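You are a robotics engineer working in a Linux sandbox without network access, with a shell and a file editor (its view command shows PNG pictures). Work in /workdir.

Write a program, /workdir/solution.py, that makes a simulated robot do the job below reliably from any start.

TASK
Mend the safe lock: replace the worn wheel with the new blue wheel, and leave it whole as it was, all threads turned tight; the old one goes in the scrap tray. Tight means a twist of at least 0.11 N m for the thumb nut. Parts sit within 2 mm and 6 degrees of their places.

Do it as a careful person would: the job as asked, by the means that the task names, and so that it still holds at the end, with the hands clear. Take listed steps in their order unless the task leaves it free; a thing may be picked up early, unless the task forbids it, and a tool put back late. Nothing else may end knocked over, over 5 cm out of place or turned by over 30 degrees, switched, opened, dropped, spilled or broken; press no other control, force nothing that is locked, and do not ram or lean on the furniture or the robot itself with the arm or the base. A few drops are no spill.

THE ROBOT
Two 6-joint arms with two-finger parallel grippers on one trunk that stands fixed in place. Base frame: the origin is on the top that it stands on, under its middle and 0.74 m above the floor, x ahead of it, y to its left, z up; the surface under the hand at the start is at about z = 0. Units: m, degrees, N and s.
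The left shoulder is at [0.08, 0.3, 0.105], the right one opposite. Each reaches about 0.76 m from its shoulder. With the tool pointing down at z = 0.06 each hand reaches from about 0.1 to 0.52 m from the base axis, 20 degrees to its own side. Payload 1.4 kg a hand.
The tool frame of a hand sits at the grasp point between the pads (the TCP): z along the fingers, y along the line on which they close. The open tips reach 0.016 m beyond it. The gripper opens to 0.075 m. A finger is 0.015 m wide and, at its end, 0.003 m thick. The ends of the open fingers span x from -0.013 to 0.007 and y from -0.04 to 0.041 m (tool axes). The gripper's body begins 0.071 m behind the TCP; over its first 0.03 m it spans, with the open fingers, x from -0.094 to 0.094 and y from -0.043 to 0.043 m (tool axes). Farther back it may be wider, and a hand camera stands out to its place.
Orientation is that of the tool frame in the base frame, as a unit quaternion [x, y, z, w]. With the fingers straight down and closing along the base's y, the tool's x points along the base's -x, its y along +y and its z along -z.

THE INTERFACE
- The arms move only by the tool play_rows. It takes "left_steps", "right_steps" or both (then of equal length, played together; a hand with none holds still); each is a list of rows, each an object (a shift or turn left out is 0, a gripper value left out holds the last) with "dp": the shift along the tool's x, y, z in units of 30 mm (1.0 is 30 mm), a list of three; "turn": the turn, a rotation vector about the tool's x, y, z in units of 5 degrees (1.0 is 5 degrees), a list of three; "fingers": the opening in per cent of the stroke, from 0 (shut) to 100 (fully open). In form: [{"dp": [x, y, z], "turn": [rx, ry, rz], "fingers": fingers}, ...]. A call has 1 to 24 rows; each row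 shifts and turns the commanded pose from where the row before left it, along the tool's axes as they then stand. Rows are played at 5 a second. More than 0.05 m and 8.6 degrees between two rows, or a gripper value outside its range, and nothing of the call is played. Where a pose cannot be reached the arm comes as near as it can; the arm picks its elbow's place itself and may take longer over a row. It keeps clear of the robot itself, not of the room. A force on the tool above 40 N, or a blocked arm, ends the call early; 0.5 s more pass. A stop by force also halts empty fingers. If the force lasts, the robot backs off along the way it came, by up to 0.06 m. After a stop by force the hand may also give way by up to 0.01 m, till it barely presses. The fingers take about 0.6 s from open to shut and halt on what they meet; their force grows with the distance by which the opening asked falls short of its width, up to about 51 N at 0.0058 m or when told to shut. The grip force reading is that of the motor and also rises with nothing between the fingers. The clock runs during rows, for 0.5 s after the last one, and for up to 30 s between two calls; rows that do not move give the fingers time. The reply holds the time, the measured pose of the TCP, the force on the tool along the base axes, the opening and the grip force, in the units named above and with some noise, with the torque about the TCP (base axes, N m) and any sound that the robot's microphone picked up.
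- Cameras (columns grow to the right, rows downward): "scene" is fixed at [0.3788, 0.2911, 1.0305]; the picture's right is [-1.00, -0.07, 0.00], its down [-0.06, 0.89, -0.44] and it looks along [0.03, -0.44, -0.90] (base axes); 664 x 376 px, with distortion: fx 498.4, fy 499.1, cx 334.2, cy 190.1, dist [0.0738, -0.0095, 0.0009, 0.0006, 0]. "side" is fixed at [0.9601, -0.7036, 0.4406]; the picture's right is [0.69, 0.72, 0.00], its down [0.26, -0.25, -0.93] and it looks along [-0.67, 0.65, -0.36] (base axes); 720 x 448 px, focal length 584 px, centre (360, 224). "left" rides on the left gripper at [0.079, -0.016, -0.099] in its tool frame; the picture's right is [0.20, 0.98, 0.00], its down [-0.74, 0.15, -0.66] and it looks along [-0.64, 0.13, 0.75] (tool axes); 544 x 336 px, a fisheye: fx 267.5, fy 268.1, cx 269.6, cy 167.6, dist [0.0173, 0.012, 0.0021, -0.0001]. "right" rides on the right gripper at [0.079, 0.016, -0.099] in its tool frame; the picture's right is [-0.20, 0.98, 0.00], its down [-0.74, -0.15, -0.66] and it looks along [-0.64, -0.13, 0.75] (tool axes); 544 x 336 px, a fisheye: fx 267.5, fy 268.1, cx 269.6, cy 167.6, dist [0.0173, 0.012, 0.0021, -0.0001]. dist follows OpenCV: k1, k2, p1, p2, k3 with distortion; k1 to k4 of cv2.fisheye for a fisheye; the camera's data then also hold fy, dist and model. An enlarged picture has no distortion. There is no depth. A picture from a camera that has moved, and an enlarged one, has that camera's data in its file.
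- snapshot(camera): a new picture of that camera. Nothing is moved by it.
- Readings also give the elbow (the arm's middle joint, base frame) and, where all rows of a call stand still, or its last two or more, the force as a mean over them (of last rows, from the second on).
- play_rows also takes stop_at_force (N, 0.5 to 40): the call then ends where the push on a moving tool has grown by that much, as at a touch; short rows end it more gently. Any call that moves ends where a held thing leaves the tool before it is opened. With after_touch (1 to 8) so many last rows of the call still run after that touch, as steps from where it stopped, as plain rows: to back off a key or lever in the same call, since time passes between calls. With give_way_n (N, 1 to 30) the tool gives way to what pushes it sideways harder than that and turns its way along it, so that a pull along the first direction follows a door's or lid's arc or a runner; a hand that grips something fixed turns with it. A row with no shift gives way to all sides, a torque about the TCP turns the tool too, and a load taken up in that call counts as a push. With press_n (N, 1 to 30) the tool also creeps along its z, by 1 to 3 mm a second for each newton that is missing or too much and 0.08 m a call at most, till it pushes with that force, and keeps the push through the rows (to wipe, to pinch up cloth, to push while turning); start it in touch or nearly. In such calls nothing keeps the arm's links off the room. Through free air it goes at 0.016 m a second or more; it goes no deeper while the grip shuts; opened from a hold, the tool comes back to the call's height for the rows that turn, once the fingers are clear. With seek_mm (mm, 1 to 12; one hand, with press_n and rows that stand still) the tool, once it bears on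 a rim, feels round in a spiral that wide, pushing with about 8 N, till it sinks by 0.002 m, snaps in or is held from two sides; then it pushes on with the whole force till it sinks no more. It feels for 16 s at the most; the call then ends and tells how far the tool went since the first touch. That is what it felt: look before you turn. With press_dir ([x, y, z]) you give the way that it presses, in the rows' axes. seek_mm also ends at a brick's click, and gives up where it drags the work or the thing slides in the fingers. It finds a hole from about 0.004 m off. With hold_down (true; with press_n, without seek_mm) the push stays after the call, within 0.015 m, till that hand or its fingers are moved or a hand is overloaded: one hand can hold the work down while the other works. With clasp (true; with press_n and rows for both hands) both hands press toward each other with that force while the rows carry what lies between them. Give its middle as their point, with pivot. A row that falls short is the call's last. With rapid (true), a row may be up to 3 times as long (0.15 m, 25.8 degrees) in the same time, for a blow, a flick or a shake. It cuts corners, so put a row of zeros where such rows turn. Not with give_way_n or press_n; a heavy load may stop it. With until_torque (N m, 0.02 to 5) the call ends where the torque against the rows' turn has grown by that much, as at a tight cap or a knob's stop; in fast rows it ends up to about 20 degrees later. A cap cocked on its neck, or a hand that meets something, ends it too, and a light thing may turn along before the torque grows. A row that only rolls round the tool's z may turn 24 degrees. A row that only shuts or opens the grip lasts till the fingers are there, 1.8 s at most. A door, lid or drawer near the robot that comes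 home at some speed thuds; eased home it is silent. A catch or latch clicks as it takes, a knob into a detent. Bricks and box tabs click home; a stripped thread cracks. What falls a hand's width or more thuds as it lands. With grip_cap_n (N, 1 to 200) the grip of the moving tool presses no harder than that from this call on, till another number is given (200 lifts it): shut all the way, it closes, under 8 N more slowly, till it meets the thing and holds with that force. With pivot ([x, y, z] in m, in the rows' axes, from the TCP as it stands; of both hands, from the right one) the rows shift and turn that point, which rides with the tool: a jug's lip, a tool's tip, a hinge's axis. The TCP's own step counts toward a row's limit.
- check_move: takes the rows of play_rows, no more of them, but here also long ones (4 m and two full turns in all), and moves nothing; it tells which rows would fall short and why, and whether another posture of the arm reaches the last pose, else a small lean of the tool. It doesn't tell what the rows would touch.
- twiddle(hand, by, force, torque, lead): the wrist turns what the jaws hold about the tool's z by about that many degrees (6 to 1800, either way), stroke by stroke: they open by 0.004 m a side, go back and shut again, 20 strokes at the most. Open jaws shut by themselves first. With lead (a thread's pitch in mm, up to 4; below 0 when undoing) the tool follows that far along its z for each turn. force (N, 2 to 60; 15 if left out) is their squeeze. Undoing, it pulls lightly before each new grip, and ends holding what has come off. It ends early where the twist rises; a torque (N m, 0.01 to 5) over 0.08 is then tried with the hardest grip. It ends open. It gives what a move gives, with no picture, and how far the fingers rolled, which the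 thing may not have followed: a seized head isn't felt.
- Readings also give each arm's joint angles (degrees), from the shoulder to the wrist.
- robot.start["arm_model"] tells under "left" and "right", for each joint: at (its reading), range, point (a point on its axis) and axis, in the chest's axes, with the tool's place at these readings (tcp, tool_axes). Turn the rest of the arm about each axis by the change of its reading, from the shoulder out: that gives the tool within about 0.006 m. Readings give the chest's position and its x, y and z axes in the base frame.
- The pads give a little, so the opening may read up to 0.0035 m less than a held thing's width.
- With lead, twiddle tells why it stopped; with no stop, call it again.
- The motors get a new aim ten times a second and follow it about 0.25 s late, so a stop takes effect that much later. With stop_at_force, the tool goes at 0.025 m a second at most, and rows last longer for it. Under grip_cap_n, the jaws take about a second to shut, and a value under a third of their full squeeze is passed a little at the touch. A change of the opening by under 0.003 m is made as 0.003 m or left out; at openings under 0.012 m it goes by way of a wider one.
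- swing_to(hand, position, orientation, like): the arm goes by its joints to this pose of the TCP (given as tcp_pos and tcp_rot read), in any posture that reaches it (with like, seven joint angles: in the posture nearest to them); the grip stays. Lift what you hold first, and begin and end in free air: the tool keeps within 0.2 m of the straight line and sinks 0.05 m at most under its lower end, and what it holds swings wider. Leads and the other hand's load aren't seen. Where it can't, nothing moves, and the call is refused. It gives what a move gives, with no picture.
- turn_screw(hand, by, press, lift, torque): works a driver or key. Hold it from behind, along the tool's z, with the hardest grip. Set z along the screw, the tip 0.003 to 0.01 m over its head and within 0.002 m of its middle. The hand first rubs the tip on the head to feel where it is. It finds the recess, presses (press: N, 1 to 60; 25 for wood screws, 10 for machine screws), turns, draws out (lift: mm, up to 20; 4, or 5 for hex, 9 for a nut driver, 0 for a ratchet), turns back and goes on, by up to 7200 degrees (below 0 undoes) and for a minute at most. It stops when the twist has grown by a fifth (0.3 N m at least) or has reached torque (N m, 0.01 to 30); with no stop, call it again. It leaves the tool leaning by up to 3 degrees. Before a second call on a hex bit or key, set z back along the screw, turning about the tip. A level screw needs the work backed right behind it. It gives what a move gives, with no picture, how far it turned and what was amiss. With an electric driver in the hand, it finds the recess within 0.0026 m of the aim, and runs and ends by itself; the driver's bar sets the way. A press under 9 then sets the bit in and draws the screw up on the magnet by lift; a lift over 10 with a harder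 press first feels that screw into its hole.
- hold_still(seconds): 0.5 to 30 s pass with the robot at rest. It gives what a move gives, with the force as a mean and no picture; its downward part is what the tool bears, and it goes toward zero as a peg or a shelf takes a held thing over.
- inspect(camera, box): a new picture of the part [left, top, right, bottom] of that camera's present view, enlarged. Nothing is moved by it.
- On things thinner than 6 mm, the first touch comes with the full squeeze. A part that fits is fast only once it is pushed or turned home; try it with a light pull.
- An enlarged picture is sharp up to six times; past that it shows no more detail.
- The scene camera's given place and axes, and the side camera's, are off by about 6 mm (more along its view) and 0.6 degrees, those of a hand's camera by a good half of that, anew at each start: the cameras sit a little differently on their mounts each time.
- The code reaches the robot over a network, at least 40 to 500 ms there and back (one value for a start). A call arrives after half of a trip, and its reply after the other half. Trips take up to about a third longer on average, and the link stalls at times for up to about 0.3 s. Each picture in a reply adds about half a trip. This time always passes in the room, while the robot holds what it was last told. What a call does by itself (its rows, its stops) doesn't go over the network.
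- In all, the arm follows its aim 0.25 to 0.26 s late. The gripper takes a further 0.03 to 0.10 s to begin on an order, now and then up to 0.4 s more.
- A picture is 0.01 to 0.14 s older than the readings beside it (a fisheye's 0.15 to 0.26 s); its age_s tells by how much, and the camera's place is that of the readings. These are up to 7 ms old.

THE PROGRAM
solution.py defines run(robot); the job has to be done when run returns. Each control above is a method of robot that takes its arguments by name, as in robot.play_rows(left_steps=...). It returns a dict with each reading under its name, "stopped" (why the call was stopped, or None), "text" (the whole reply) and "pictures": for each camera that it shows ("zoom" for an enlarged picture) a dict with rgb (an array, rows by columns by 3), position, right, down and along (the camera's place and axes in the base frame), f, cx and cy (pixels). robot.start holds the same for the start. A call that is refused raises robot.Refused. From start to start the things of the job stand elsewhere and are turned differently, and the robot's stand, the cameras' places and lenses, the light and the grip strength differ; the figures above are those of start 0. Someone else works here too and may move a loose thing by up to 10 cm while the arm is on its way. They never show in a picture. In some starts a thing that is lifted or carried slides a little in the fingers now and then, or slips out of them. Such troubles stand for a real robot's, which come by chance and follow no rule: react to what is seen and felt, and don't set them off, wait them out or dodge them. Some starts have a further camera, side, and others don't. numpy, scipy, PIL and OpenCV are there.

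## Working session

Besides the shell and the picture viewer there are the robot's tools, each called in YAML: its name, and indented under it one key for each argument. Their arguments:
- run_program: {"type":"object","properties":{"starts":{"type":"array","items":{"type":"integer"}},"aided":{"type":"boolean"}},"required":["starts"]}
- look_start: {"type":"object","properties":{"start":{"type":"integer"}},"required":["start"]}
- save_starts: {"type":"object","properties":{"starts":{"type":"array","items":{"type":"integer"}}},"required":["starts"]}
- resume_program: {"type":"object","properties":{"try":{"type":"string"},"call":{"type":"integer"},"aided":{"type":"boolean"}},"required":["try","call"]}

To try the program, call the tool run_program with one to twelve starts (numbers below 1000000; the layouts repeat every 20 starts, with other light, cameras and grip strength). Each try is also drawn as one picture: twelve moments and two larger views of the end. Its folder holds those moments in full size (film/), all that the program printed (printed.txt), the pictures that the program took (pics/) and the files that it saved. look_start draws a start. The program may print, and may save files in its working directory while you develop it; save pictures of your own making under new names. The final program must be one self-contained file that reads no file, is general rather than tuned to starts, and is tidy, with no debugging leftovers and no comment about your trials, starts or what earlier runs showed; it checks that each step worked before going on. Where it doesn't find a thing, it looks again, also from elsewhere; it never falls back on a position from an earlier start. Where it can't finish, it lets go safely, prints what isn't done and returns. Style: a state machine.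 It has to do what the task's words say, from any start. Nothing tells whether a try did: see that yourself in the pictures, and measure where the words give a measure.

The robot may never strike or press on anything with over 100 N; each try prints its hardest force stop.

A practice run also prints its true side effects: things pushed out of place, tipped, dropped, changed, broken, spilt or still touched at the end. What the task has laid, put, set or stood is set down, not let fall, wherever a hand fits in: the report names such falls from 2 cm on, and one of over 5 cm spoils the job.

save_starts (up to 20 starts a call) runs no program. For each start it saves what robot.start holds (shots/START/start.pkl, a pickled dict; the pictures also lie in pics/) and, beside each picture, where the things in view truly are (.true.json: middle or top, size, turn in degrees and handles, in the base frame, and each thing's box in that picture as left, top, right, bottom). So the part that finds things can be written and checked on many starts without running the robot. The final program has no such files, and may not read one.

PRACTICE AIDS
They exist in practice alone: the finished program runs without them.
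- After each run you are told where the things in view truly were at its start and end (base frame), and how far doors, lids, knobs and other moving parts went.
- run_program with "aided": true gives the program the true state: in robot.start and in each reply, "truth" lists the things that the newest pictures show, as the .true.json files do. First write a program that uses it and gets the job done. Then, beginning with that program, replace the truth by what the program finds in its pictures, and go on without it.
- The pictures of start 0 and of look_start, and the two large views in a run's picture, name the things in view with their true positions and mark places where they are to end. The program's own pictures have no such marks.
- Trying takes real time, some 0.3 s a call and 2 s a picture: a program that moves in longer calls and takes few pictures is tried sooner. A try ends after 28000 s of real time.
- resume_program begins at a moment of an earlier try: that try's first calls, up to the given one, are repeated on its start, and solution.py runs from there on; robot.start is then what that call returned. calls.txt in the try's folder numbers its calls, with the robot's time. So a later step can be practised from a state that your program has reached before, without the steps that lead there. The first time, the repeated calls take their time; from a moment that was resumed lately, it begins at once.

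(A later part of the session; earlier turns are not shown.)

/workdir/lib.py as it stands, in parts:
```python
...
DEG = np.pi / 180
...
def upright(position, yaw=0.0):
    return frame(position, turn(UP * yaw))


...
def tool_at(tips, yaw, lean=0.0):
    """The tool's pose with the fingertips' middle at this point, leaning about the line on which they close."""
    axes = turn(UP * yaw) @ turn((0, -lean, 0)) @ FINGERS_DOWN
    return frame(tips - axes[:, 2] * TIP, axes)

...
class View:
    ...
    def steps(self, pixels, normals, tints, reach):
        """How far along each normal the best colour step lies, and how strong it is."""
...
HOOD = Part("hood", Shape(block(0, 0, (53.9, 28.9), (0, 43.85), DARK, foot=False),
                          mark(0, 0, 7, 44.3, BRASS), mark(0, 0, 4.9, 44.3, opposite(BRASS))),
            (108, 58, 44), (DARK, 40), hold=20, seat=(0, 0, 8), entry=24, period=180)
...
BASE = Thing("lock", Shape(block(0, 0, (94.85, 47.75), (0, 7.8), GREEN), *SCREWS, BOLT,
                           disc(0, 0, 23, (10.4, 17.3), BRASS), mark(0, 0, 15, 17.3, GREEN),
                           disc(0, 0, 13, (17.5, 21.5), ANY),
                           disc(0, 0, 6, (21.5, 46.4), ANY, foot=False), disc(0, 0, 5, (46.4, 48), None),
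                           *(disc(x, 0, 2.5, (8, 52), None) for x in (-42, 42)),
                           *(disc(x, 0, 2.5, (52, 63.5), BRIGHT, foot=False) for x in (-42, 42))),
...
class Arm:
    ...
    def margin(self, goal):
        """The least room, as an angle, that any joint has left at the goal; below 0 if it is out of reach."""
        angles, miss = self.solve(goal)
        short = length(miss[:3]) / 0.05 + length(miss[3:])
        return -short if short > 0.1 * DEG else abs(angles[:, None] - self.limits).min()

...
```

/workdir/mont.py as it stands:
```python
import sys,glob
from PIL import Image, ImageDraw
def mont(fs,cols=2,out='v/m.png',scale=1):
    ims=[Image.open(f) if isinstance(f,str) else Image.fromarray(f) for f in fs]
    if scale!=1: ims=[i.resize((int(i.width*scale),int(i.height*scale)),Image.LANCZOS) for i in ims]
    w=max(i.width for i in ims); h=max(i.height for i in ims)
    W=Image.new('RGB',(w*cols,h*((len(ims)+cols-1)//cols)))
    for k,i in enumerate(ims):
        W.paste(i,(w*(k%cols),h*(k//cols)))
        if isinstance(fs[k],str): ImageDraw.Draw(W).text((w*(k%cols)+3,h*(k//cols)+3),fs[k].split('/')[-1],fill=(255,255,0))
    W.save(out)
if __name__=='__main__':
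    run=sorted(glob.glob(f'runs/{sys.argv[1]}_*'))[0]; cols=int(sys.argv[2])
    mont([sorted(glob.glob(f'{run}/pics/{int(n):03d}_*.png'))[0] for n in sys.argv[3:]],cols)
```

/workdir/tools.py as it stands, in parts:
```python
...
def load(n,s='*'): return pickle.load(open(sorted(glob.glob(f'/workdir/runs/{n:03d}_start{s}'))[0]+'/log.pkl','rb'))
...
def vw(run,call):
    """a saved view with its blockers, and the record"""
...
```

```bash
cd /workdir; grep -h -o "the arm would meet[^;]*" runs/*/log.txt | sort | uniq -c; for r in 245 248; do n=$(grep -n "DROP hood" runs/055_start$r/log.txt | tail -1 | cut -d: -f1); sed -n "$((n-3)),$((n+10))p" runs/055_start$r/log.txt | cut -c1-200; ls runs/055_start$r/vw | sort -n | awk -F. '$1>330 && $1<420' | tr '\n' ' '; echo; done; cat tools.py | head -60; grep -h "DROP hood" runs/*/log.txt
```

```text
     17 the arm would meet the other arm
     10 the arm would meet the robot's body
    lock 0.98/364  [-0.3 -0.7  0.9 -0.2 -0.1  0. ] #328
    see hood Arm True 1.00/179  [307.1  88.6   7.9] y-89.9 t0 d [ 0.  -0.  -0.1] <lock h [300.  80.  30.] y-90.0 t0> #329
    grip 59.3 57.5 tips [306.4  87.6  30.2] h -90 tilt 0 F [-1.1, 0.3, 0.1]
DROP hood pick [307.4  87.3  80.2]
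TROUBLE: injected drop (call 338)
[recover hood] t=509 call=338 cpu=21
[find_part hood] t=512 call=341 cpu=21
    see hood Arm True 0.99/143x4  [304.8  86.6  22.6] y-87.5 t22 d [-2.5  4.8  5.5] <lock h [307.  78.  42.] y-88.0 t22> #344
    see hood Arm False 0.47/67x4  [313.7  86.6  16.4] <lock h [307.  78.  42.] y-88.0 t22> #351
    see hood Arm False 0.46/59x4  [308.2  76.4   9.5] <lock h [307.  78.  42.] y-88.0 t22> #364
    see hood Arm False 0.37/39  [326.4  92.3  28. ] <lock h [307.  78.  42.] y-88.0 t22> #378
    see hood Arm False 0.27/36  [306.1 138.8   9.8] <lock h [307.  78.  42.] y-88.0 t22> #418
    see hood Arm False 0.21/38  [303.2 123.7  49.9] <lock h [307.  78.  42.] y-88.0 t22> #419
    see hood Arm False 0.23/42x4  [304.2 148.1  23.2] <lock h [307.  78.  42.] y-88.0 t22> #420
343.pkl 344.pkl 345.pkl 350.pkl 351.pkl 352.pkl 357.pkl 358.pkl 363.pkl 364.pkl 365.pkl 370.pkl 371.pkl 377.pkl 378.pkl 379.pkl 384.pkl 385.pkl 387.pkl 388.pkl 390.pkl 391.pkl 393.pkl 394.pkl 399.pkl 400.pkl 405.pkl 406.pkl 411.pkl 412.pkl 417.pkl 418.pkl 419.pkl 
    grip 56.4 57.6 tips [298.3  65.3  28.3] h -90 tilt 0 F [-1.6, 0.2, 0.3]
    held 0.94/135  [-1.   0.1 -0.2 -0.2  0.1  0.1] #326
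[lay_aside hood] t=473 call=326 cpu=22
DROP hood lay_aside [163.3  -1.8  45.8]
TROUBLE: injected drop (call 332)
[recover hood] t=479 call=332 cpu=22
[find_part hood] t=482 call=335 cpu=22
    see hood Arm False 0.38/52x4  [273.3  49.1  12. ] <lock h [150.  10.  29.] y-91.0 t90> #338
    see hood Arm False 0.45/53x4  [140.2 -19.8   3.8] <lock h [150.  10.  29.] y-91.0 t90> #345
    see hood Arm False 0.48/56  [295.   49.8  46.8] <lock h [150.  10.  29.] y-91.0 t90> #358
    see hood Arm False 0.47/63  [263.  130.2  31.9] <lock h [150.  10.  29.] y-91.0 t90> #369
    see hood Arm False 0.54/87  [281.4  12.8  48.4] <lock h [150.  10.  29.] y-91.0 t90> #394
    see hood Arm False 0.42/61  [272.8 145.9  39.2] <lock h [150.  10.  29.] y-91.0 t90> #429
    see hood Arm False 0.52/59  [315.5 155.3  50.7] <lock h [150.  10.  29.] y-91.0 t90> #443
337.pkl 338.pkl 339.pkl 344.pkl 345.pkl 346.pkl 351.pkl 352.pkl 357.pkl 358.pkl 359.pkl 365.pkl 366.pkl 368.pkl 369.pkl 370.pkl 375.pkl 376.pkl 381.pkl 382.pkl 387.pkl 388.pkl 393.pkl 394.pkl 395.pkl 401.pkl 402.pkl 407.pkl 408.pkl 410.pkl 411.pkl 416.pkl 417.pkl 
import pickle,glob,json
from lib import *
from mont import mont
np.set_printoptions(suppress=True,linewidth=170,precision=1)
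def load(n,s='*'): return pickle.load(open(sorted(glob.glob(f'/workdir/runs/{n:03d}_start{s}'))[0]+'/log.pkl','rb'))
def readpose(r,h): return frame(r[h+'_tcp_pos'],Rotation.from_quat(r[h+'_tcp_rot']).as_matrix())
def draw(view,*items,scale=1):
    im=cv2.resize(view.image.clip(0,255).astype(np.uint8),None,fx=scale,fy=scale,interpolation=cv2.INTER_CUBIC)
    for shape,pose in items:
        pts,pix,n,t=view.outline(shape,pose)
        if not len(pts): continue
        m,s=view.steps(pix,n,t,2.0)
        for p,mm,ss in zip(pix,m,s):
            c=(0,255,0) if ss>.085 and abs(mm)<1.3 else (255,0,255)
            cv2.circle(im,tuple(np.round(((p+.5)*scale-.5)*16).astype(int)),14,c,-1,cv2.LINE_AA,4)
    return im
def six(d): return np.r_[d[:3]/MM,d[3:]/DEG]
def bundle(shape,obs,names=None,fixed=(),reach=3.0):
    """obs: list of (view,pose). Linear BA of per-prism dx,dy,dtop,dlow,growx,growy (mm). fixed: (prism,param) pairs"""
    K=len(shape.pieces); H=np.eye(6*K)*0.05; b=np.zeros(6*K); N=np.zeros(K)
    for i,j in fixed: H[6*i+j,6*i+j]+=1e8
    data=[]
    for view,pose in obs:
        pts,pix,n,t=view.outline(shape,pose); m,s=view.steps(pix,n,t,reach); w=np.clip((s-.05)/.12,0,1)
        g=np.stack([((view.project(carry(pose,pts+1e-5*e))-pix)*n).sum(1) for e in np.eye(3)],1)/1e-5*MM
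        Jp=np.c_[g,np.cross(pts*10,g)]; J=np.zeros((len(pts),6*K)); best=np.full(len(pts),1e9)
        for k,(at,pr) in enumerate(shape.pieces):
            l=carry(inverse(at),pts); d=length(l[:,None,:2]-pr.outline[None]); j=d.argmin(1)
            dd=d.min(1)+10*np.maximum(0,np.maximum(l[:,2]-pr.high,pr.low-l[:,2])); sel=(dd<best)&(dd<0.004); best[sel]=dd[sel]
            gl=g@at[:3,:3]; nn=pr.normals[j]; box=len(np.unique(pr.normals,axis=0))==4
            row=np.c_[gl[:,0],gl[:,1],gl[:,2]*(abs(l[:,2]-pr.high)<1e-6),gl[:,2]*(abs(l[:,2]-pr.low)<1e-6)*(pr.high>pr.low),
                      gl[:,0]*np.sign(l[:,0]-pr.outline[:,0].mean())*(abs(l[:,0]-pr.outline[:,0].mean())>np.ptp(pr.outline[:,0])/2-1e-5) if box else (gl[:,:2]*nn).sum(1), gl[:,1]*np.sign(l[:,1]-pr.outline[:,1].mean())*(abs(l[:,1]-pr.outline[:,1].mean())>np.ptp(pr.outline[:,1])/2-1e-5)*box]
            J[sel]=0; J[sel,6*k:6*k+6]=row[sel]
        data.append([J,Jp,m,w,np.zeros(6)])
    x=np.zeros(6*K)
    for sc in (3,2,1,.7,.6,.6):
        HH=H.copy(); bb=b.copy(); keep=[]
        for J,Jp,m,w,y in data:
            ww=w/(1+((m-J@x-Jp@y)/sc)**2)**2
            A=np.linalg.inv(Jp.T@(Jp*ww[:,None])+1e-4*np.eye(6)); B=J.T@(Jp*ww[:,None])
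            HH+=J.T@(J*ww[:,None])-B@A@B.T; bb+=J.T@(ww*m)-B@A@(Jp.T@(ww*m)); keep.append((A,ww))
        x=np.linalg.solve(HH,bb)
        for d,(A,ww) in zip(data,keep): d[4]=A@(d[1].T@(ww*(d[2]-d[0]@x)))
    sd=np.sqrt(np.diag(np.linalg.inv(HH)))
    for k in range(K):
        pr=shape.pieces[k][1]
        print(k,'at',carry(shape.pieces[k][0],np.r_[pr.outline.mean(0),pr.high])*1000,'r',round(np.ptp(pr.outline[:,0])*500,1),' d:',' '.join(f'{nm}={v:+.2f}' for nm,v,s in zip(('x','y','top','low','gx','gy'),x[6*k:],sd[6*k:]) if 1e-3<s<.5))
def pic(path):
    d=json.load(open(path[:-4]+'.json')); d['rgb']=cv2.imread(path)[...,::-1]; return d
def picview(path,blockers=()): p=pic(path); return View(p,camera_pose(p),blockers)

def vw(run,call):
    """a saved view with its blockers, and the record"""
    d=pickle.load(open(glob.glob(f'/workdir/runs/{run}*/vw/{call}.pkl')[0],'rb'))
    bl=[(t.shape,p) for t,p in d['places'].items() if t not in d['subjects'] and t not in (STAND,TRAY)]
    if d['hand']:
        d['tool']=tool=d['pose']@inverse(d['mount']); bl.append((finger_bodies(d['opening']),tool))
        if d['held'] and d['held'] not in d['subjects']: bl.append((d['held'].shape,tool@d['in_hand']))
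    return View(dict(rgb=cv2.imdecode(d['jpg'],1),f=d['f'],cx=d['centre'][0]+.5,cy=d['centre'][1]+.5),d['pose'],bl),d
DROP hood pick [307.4  87.3  80.2]
DROP hood lay_aside [163.3  -1.8  45.8]
DROP hood lay_aside [165.5 -15.2   9. ]
DROP hood insert [245.1  26.1  78.7]
```

```bash
cd /workdir; cat > t71.py <<'E'
import dbg,tools,cv2,numpy as np
ims=[]
for r,c in (('055_start245',343),('055_start245',344),('055_start245',350),('055_start248',337),('055_start248',344),('055_start248',351)):
    v,d=tools.vw(r,c); ims.append(cv2.resize(v.image.astype(np.uint8),(480,480)))
cv2.imwrite('v/m.png',np.vstack([np.hstack(ims[:3]),np.hstack(ims[3:])])[...,::-1])
E
rm -f v/m.png; python3 t71.py
```

```text
(no output)
```

View /workdir/v/m.png

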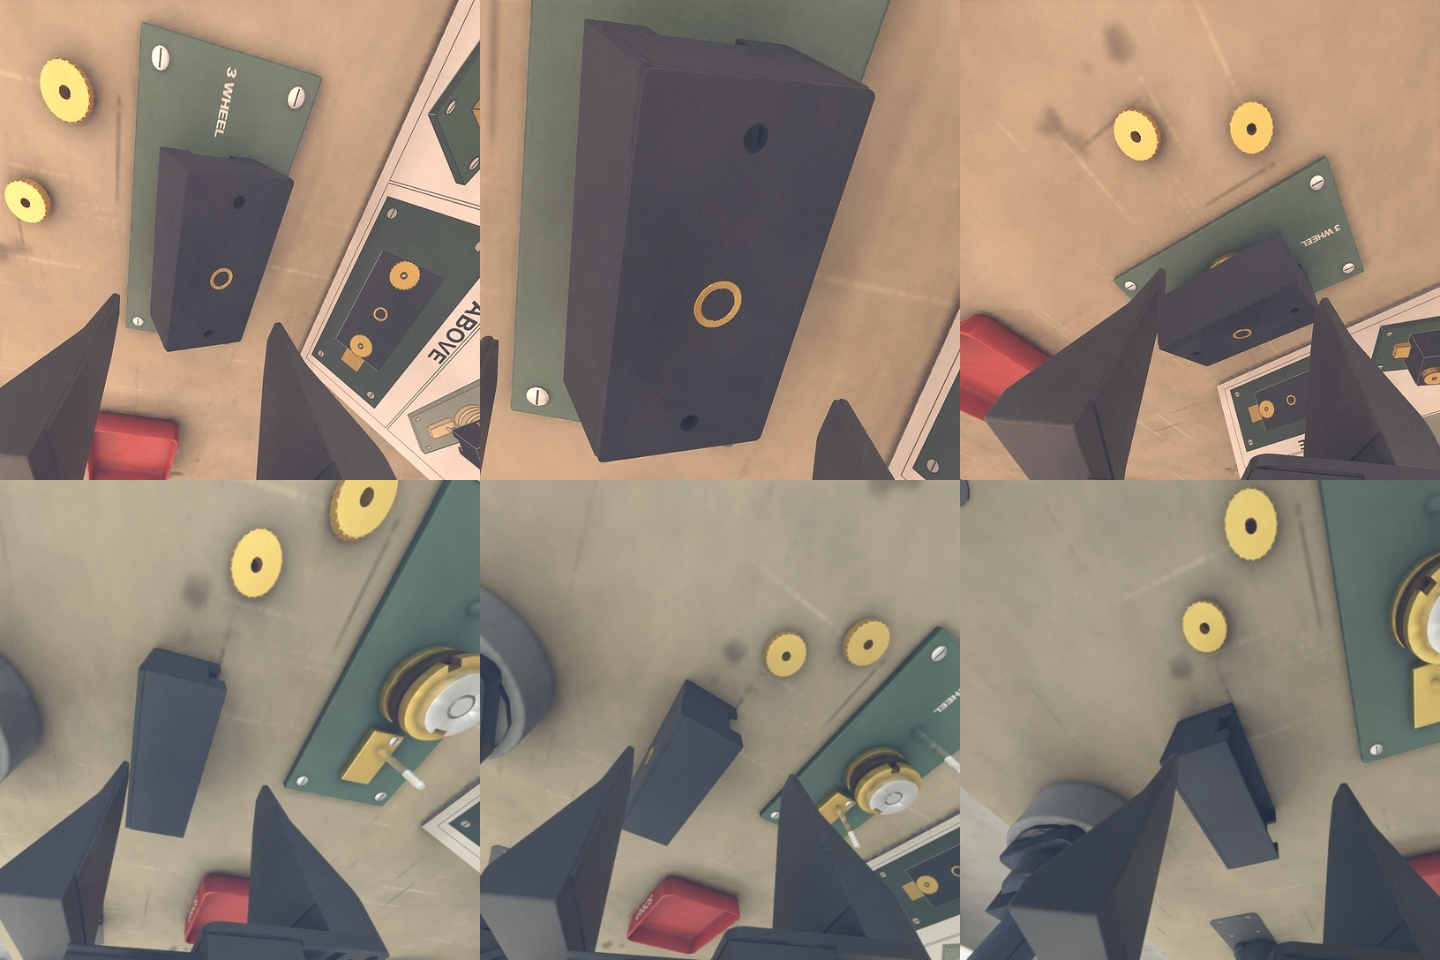

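```bash
cd /workdir; cat > t72.py <<'E'
import glob,re
for f in sorted(glob.glob('runs/*/log.txt')):
    L=open(f).read().split('\n'); st=''
    for i,l in enumerate(L):
        if l.startswith('['): 
            if not l.startswith('[recover'): st=l.split(']')[0][1:]
        if 'TROUBLE' in l and 'left the tool' in l:
            nxt=next((m for m in L[i:i+25] if ' see ' in m and 'True' in m),'')
            t=re.findall(r'<[^>]*>',nxt)
            print(f[5:-8],st[:28].ljust(28),l[23:30],re.sub(r'\s+',' ',nxt[8:70]))
E
python3 t72.py | cut -c1-150; ls runs | tail -50 | tr '\n' ' '
```

```text
026_start4 pick drive cam               opped:  drive cam Arm True 0.89/108 [160.6 109.8 -0.6] y-89.8 d [-14.
026_start4 pick hood                    opped:  hood Arm True 0.92/155 [180.7 -97.9 0.8] y-80.7 d [-14.3 -10
026_start4 pick hood                    opped:  
028_start4 pick outer thumb nut         opped:  outer thu Arm True 0.94/131x4 [386.5 28.3 36.3] y-87.7 t39 
030_start46 pick blue wheel              opped:  blue whee Arm True 0.97/168 n0.0 [109.4 -42.7 13. ] y-0.4 t0 
030_start56 lay_aside outer thumb nut    opped:  outer thu Arm True 0.93/83 [268.7 320.1 -6.3] y-134.9 t0 d [
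035_start12 pick red wheel               opped:  red wheel Arm True 0.98/170 n0.0 [157.8 117.7 0.4] y-90.1 t0
035_start60 run_down outer thumb nut     1 0.05  
035_start60 run_down outer thumb nut     arm was 
035_start60 run_down outer thumb nut     opped:  
035_start60 run_down outer thumb nut     opped:  
035_start60 run_down outer thumb nut     0 0.08  
035_start60 run_down outer thumb nut     arm was 
035_start60 run_down outer thumb nut     as stop 
035_start60 run_down outer thumb nut     opped:  
035_start60 run_down outer thumb nut     opped:  
035_start60 run_down outer thumb nut     opped:  
035_start60 run_down outer thumb nut     opped:  
040_start55 run_down outer thumb nut     1 0.00  outer thu Arm True 0.97/133x8 [446. 231. 51.1] y-134.9 t0 
040_start80 pick worn wheel              16 mm f worn whee Arm True 0.88/123 n1.5 [368.8 -53.1 20.7] y1.0 t0 d
040_start80 pick drive cam               29 mm f drive cam Arm True 0.93/125 n11.0 [235.6 -52.3 0.6] y10.5 t0
040_start86 run_down outer thumb nut     8 0.08  outer thu Arm True 0.91/124x8 [273.2 1.2 52.2] y0.2 t0 d [
040_start86 run_down bolt-side thumb nut 03 0.05 bolt-side Arm True 0.89/122x8 [357.1 1.3 52.3] y0.2 t0 d [
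044_start101 pick worn wheel              31 mm f worn whee Arm True 0.83/121 n-0.5 [292.4 77.6 21.6] y-90.0 t
044_start102 pick blue wheel              31 mm f blue whee Arm True 0.87/69 n-0.0 [297. 78.7 6.3] y-95.3 t0
044_start102 pick bolt-side thumb nut     54 mm f bolt-side Arm True 0.88/119x8 [185.5 60. -0.5] y-90.6 t0 d
044_start103 pick red wheel               29 mm f red wheel Arm True 0.96/167 n0.5 [314.4 -46.9 3. ] y-89.5 t0
044_start104 run_down outer thumb nut     6 0.04  outer thu Arm True 0.96/130x8 [295.9 126.9 52.2] y-89.8 t0 d
044_start115 run_down outer thumb nut     5 0.06  outer thu Arm True 0.93/128x8 [444.9 223.5 52.1] y-135.1 t0 
044_start120 pick hood                    24 mm f hood Arm True 1.00/181 [ 461.8 -181.8 -1.5] y-5.8 t0 d [-0.
044_start120 tighten outer thumb nut      6,0.18, outer thu Arm True 0.99/135x8 [334.2 -55. 52.3] y0.2 t0 d [
044_start60 insert blue wheel            114 mm  blue whee Arm True 0.95/165x4 n3.0 [224. -69.2 7. ] y4.4 t1
044_start60 pick red wheel               7 mm fr red wheel Arm True 0.96/167 n-2.5 [ 344.3 -210.1 -2.6] y-63.
044_start60 pick drive cam               46 mm f drive cam Arm True 0.96/128 n1.5 [242.9 -64.8 -0.2] y2.1 t0 d
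044_start60 run_down outer thumb nut     6 0.08  outer thu Arm True 0.96/131x8 [331. -54.7 51.5] y-0.5 t0 d 
048_start203 lay_aside red wheel          48 mm f red wheel Arm True 0.94/164 n-18.0 [225.3 -6.4 2.1] y-108.0
048_start205 lay_aside drive cam          4 mm fr drive cam Arm True 0.94/125 n4.0 [281.7 208.3 -0.7] y-85.9 t0
048_start205 pick outer thumb nut         6 mm fr nut head Arm True 0.85/129x8 [207.8 69.4 1.5] y-0.0 t0 d [
048_start208 run_down bolt-side thumb nut 0 0.08  bolt-side Arm True 0.91/124x8 [292.6 39.6 51.8] y-90.3 t0 d
048_start215 run_down outer thumb nut     07 0.02 outer thu Arm True 0.96/131x8 [449.4 231.4 52.2] y-135.3 t0 
048_start215 run_down bolt-side thumb nut 4 0.05  bolt-side Arm True 0.92/126x8 [389.8 172.2 52.1] y-135.3 t0 
048_start220 pick hood                    4 mm fr hood Arm True 0.85/154 [371.1 -49.8 8.4] y-0.4 t0 d [-0.4 -
048_start236 pick red wheel               7 mm fr red wheel Arm True 0.99/168x4 n19.0 [474.4 171.5 4. ] y-115.
050_start221 loosen bolt-side thumb nut   9 mm fr bolt-side Arm True 0.91/124x8 [306. 27.8 56.3] y-90.6 t0 d
050_start221 loosen bolt-side thumb nut   20 mm f bolt-side Arm True 0.94/128x8 [190.1 51.9 1.4] y-90.3 t0 d
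050_start221 pick hood                    12 mm f hood Arm True 0.99/180 [176.3 -47.9 2.9] y-99.8 t0 d [-0.4 
050_start226 lay_aside drive cam          23 mm f drive cam Arm True 0.93/124 n0.5 [ 242.1 -132.2 -1.7] y1.3 t
050_start226 lay_aside drive cam          7 mm fr drive cam Arm True 0.94/126 n30.5 [ 254.8 -159.6 -1.2] y32.4
050_start226 insert red wheel             16 mm f red wheel Arm True 0.93/146x4 n-86.5 [301.1 -90.9 6.5] y-81.
050_start226 run_down outer thumb nut     3 0.00  outer thu Arm True 0.93/128x8 [273. 4.3 52.4] y0.4 t0 d [
050_start227 lay_aside hood               24 mm f hood Arm True 0.97/129 [ 70.1 -114.9 3.8] y-72.5 t0 d [-0
050_start235 run_down bolt-side thumb nut 4 0.07  bolt-side Arm True 0.95/129x8 [386.5 166.5 52. ] y-135.1 t0 
051_start203 lay_aside blue wheel         8 mm fr blue whee Arm True 0.97/169 n0.0 [297.5 227.6 -3.3] y-89.9 t0
051_start221 lay_aside blue wheel         5 mm fr blue whee Arm True 0.97/169 n2.0 [215.9 131.3 -1.4] y-88.5 t0
051_start221 lay_aside blue wheel         24 mm f blue whee Arm True 0.97/169 n3.0 [206.9 19.9 1.1] y-87.2 t0
051_start221 lay_aside blue wheel         8 mm fr blue whee Arm True 0.97/169 n0.5 [207.7 129.9 -0.7] y-89.9 t0
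051_start221 pick blue wheel              49 mm f blue whee Arm True 0.97/169 n0.0 [208.2 -31. 2. ] y-90.5 t0
051_start226 pick blue wheel              20 mm f blue whee Arm True 0.95/166 n-0.5 [ 95.6 -43.5 13.1] y-0.2 t0
051_start226 lay_aside blue wheel         38 mm f blue whee Arm True 0.91/159 n-2.5 [232.1 -75.2 -1.1] y-1.7 t0
051_start226 lay_aside blue wheel         3 mm fr blue whee Arm True 0.96/167 n-0.5 [305.2 -78.7 -1.4] y0.1 t0 
051_start60 pick blue wheel              6 mm fr blue whee Arm True 0.97/169 n0.5 [235.7 -56.6 -0.2] y-0.0 t0 
052_start205 pick blue wheel              17 mm f blue whee Arm True 0.98/171 n-2.0 [295.6 209.4 -1.2] y-91.1 t
052_start220 lay_aside blue wheel         34 mm f blue whee Arm True 0.97/169 n2.0 [ 280.7 -144.7 -1.3] y1.6 t
052_start221 pick blue wheel              8 mm fr blue whee Arm True 0.97/168 n-0.5 [194.7 -2.2 1.2] y-90.4 t
052_start226 pick blue wheel              42 mm f blue whee Arm True 0.96/167 n0.5 [314.9 -91.5 -1.1] y0.5 t0 d
052_start226 pick blue wheel              32 mm f blue whee Arm True 0.96/167 n-0.5 [176.3 -1.8 0.5] y0.3 t0 
052_start227 pick blue wheel              41 mm f blue whee Arm True 0.97/168 n-0.5 [207.7 -16. 1. ] y-90.4 t
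052_start236 lay_aside blue wheel         4 mm fr blue whee Arm True 0.96/167 n85.5 [327.5 272.7 -0.7] y130.3 t
052_start236 pick blue wheel              52 mm f blue whee Arm True 0.97/168 n1.5 [326.5 252.5 -0.9] y-133.3 t
052_start80 pick blue wheel              14 mm f blue whee Arm True 0.95/166 n0.5 [ 374.6 -161.9 -1.4] y-0.0 
053_start221 loosen outer thumb nut       7 mm fr outer thu Arm True 0.96/132x8 [306.2 112.6 56.5] y-90.2 t0 d
053_start243 run_down outer thumb nut     3 0.06  outer thu Arm True 0.95/129x8 [300.2 116.5 51.7] y-90.2 t0 d
053_start244 pick bolt-side thumb nut     14 mm f nut head Arm True 0.85/150x8 [155.8 89.8 0.8] y0.0 t0 d [-
053_start260 run_down outer thumb nut     8 0.03  outer thu Arm True 0.92/125x8 [336.5 -49.7 51.9] y0.6 t0 d [
054_start244 pick thumb nut on its rim    47 mm f nut rim Arm True 0.67/111x8 [ 95.2 -17.2 3.3] y-74.5 t0 d 
055_start249 lay_aside red wheel          53 mm f red wheel Arm True 0.94/164 n-7.5 [220.8 10.4 1. ] y-97.0 t
055_start266 insert blue wheel            57 mm f blue whee Arm True 0.87/119 n-21.5 [215.6 12.4 5.3] y-21.7 
055_start266 pick thumb nut on its head   34 mm f nut head Arm True 0.86/152x8 [282.1 -62.8 -0.5] y0.0 t0 d [ 
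055_start266 run_down outer thumb nut     3 0.03  outer thu Arm True 0.94/128x8 [291. 14.6 51.9] y-0.4 t0 d 
055_start266 tighten outer thumb nut      2,0.15, outer thu Arm True 0.94/128x8 [291. 14.6 51.9] y-0.4 t0 d 
055_start266 tighten bolt-side thumb nut  ,0.22,T bolt-side Arm True 0.96/130x8 [374.7 14. 52.1] y-0.4 t0 d 
047_start214 047_start215 047_start216 047_start217 048_start203 048_start205 048_start206 048_start208 048_start214 048_start215 048_start220 048_start236 049_start1 050_start221 050_start223 050_start226 050_start227 050_start229 050_start232 050_start235 050_start240 051_start203 051_start221 051_start226 051_start60 052_start102 052_start205 052_start220 052_start221 052_start226 052_start227 052_start236 052_start80 053_start221 053_start227 053_start241 053_start243 053_start244 053_start246 053_start255 053_start260 054_start244 055_start242 055_start245 055_start247 055_start248 055_start249 055_start256 055_start266 055_start280 
```

```bash
cd /workdir; cp -r src old/src_055
cat > t73.py <<'E'
import dbg,pickle,glob,sys
from lib import *
for run in sys.argv[1:]:
    fs=sorted(glob.glob(f'runs/{run}/st/*.pkl'),key=lambda f:int(f.split('/')[-1][:-4]))
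    for f in fs:
        job,name,n=pickle.load(open(f,'rb'))
        if name=='lay_aside' and job.steps[0][0] is HOOD: break
    b,a,h=job.bench,job.arm,job.hand
    print(run,a.side,'lock',b.places[BASE][:2,3],'limits',(a.limits/DEG).round().tolist())
    for lean in (55,62):
      for swing in (0,30,-30,60,-60,90,-90,135,-135,180):
        ok=[]
        for r in np.arange(.2,.56,.025):
            p=a.pivots[0]*(1,1,0)+(r,0,0.042)
            ok.append(''.join('+-'[k] for k,roll in enumerate((90,-90)) if a.margin(tool_at(p,swing*DEG,lean*DEG)@upright((0,0,0),roll*DEG))>3*DEG).ljust(2,'.'))
        print(lean,str(swing).rjust(4),' '.join(ok))
E
python3 t73.py 055_start248
```

```text
055_start248 left lock [0.3 0.1] limits [[-147.0, 172.0], [-87.0, 117.0], [28.0, 174.0], [-87.0, 87.0], [3.0, 177.0], [-117.0, 117.0]]
55    0 .. .. .. -. +- +- +- +- +- +- +- +- +- +- +-
55   30 +. +. +. +- +- +- +- +- +- +- +- +- +- +- +-
55  -30 -. -. -. -. -. -. -. -. -. -. -. -. -. -. -.
55   60 +. +. +. +. +. +. +. +. +. +. +. +. +. +. +.
55  -60 -. -. -. -. -. -. -. -. -. -. -. -. -. -. ..
55   90 +. +. +. +. +. +. .. .. .. .. .. .. .. .. ..
55  -90 -. -. .. .. .. .. .. .. .. .. .. .. .. .. ..
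55  135 .. .. .. .. .. .. .. .. .. .. .. .. .. .. ..
55 -135 .. .. .. .. .. .. .. .. .. .. .. .. .. .. ..
55  180 .. .. .. .. .. .. .. .. .. .. .. .. .. .. ..
62    0 .. .. .. .. .. +- +- +- +- +- +- +- +- +- +-
62   30 +. +. +. +. +. +- +- +- +- +- +- +- +- +- +-
62  -30 -. -. -. -. -. -. -. -. -. -. +- +- +- +- +-
62   60 +. +. +. +. +. +. +. +. +. +. +. +. +. +. +.
62  -60 -. -. -. -. -. -. -. -. -. -. -. -. -. -. ..
62   90 +. +. +. .. .. .. .. .. .. .. .. .. .. .. ..
62  -90 .. .. .. .. .. .. .. .. .. .. .. .. .. .. ..
62  135 .. .. .. .. .. .. .. .. .. .. .. .. .. .. ..
62 -135 .. .. .. .. .. .. .. .. .. .. .. .. .. .. ..
62  180 .. .. .. .. .. .. .. .. .. .. .. .. .. .. ..
```

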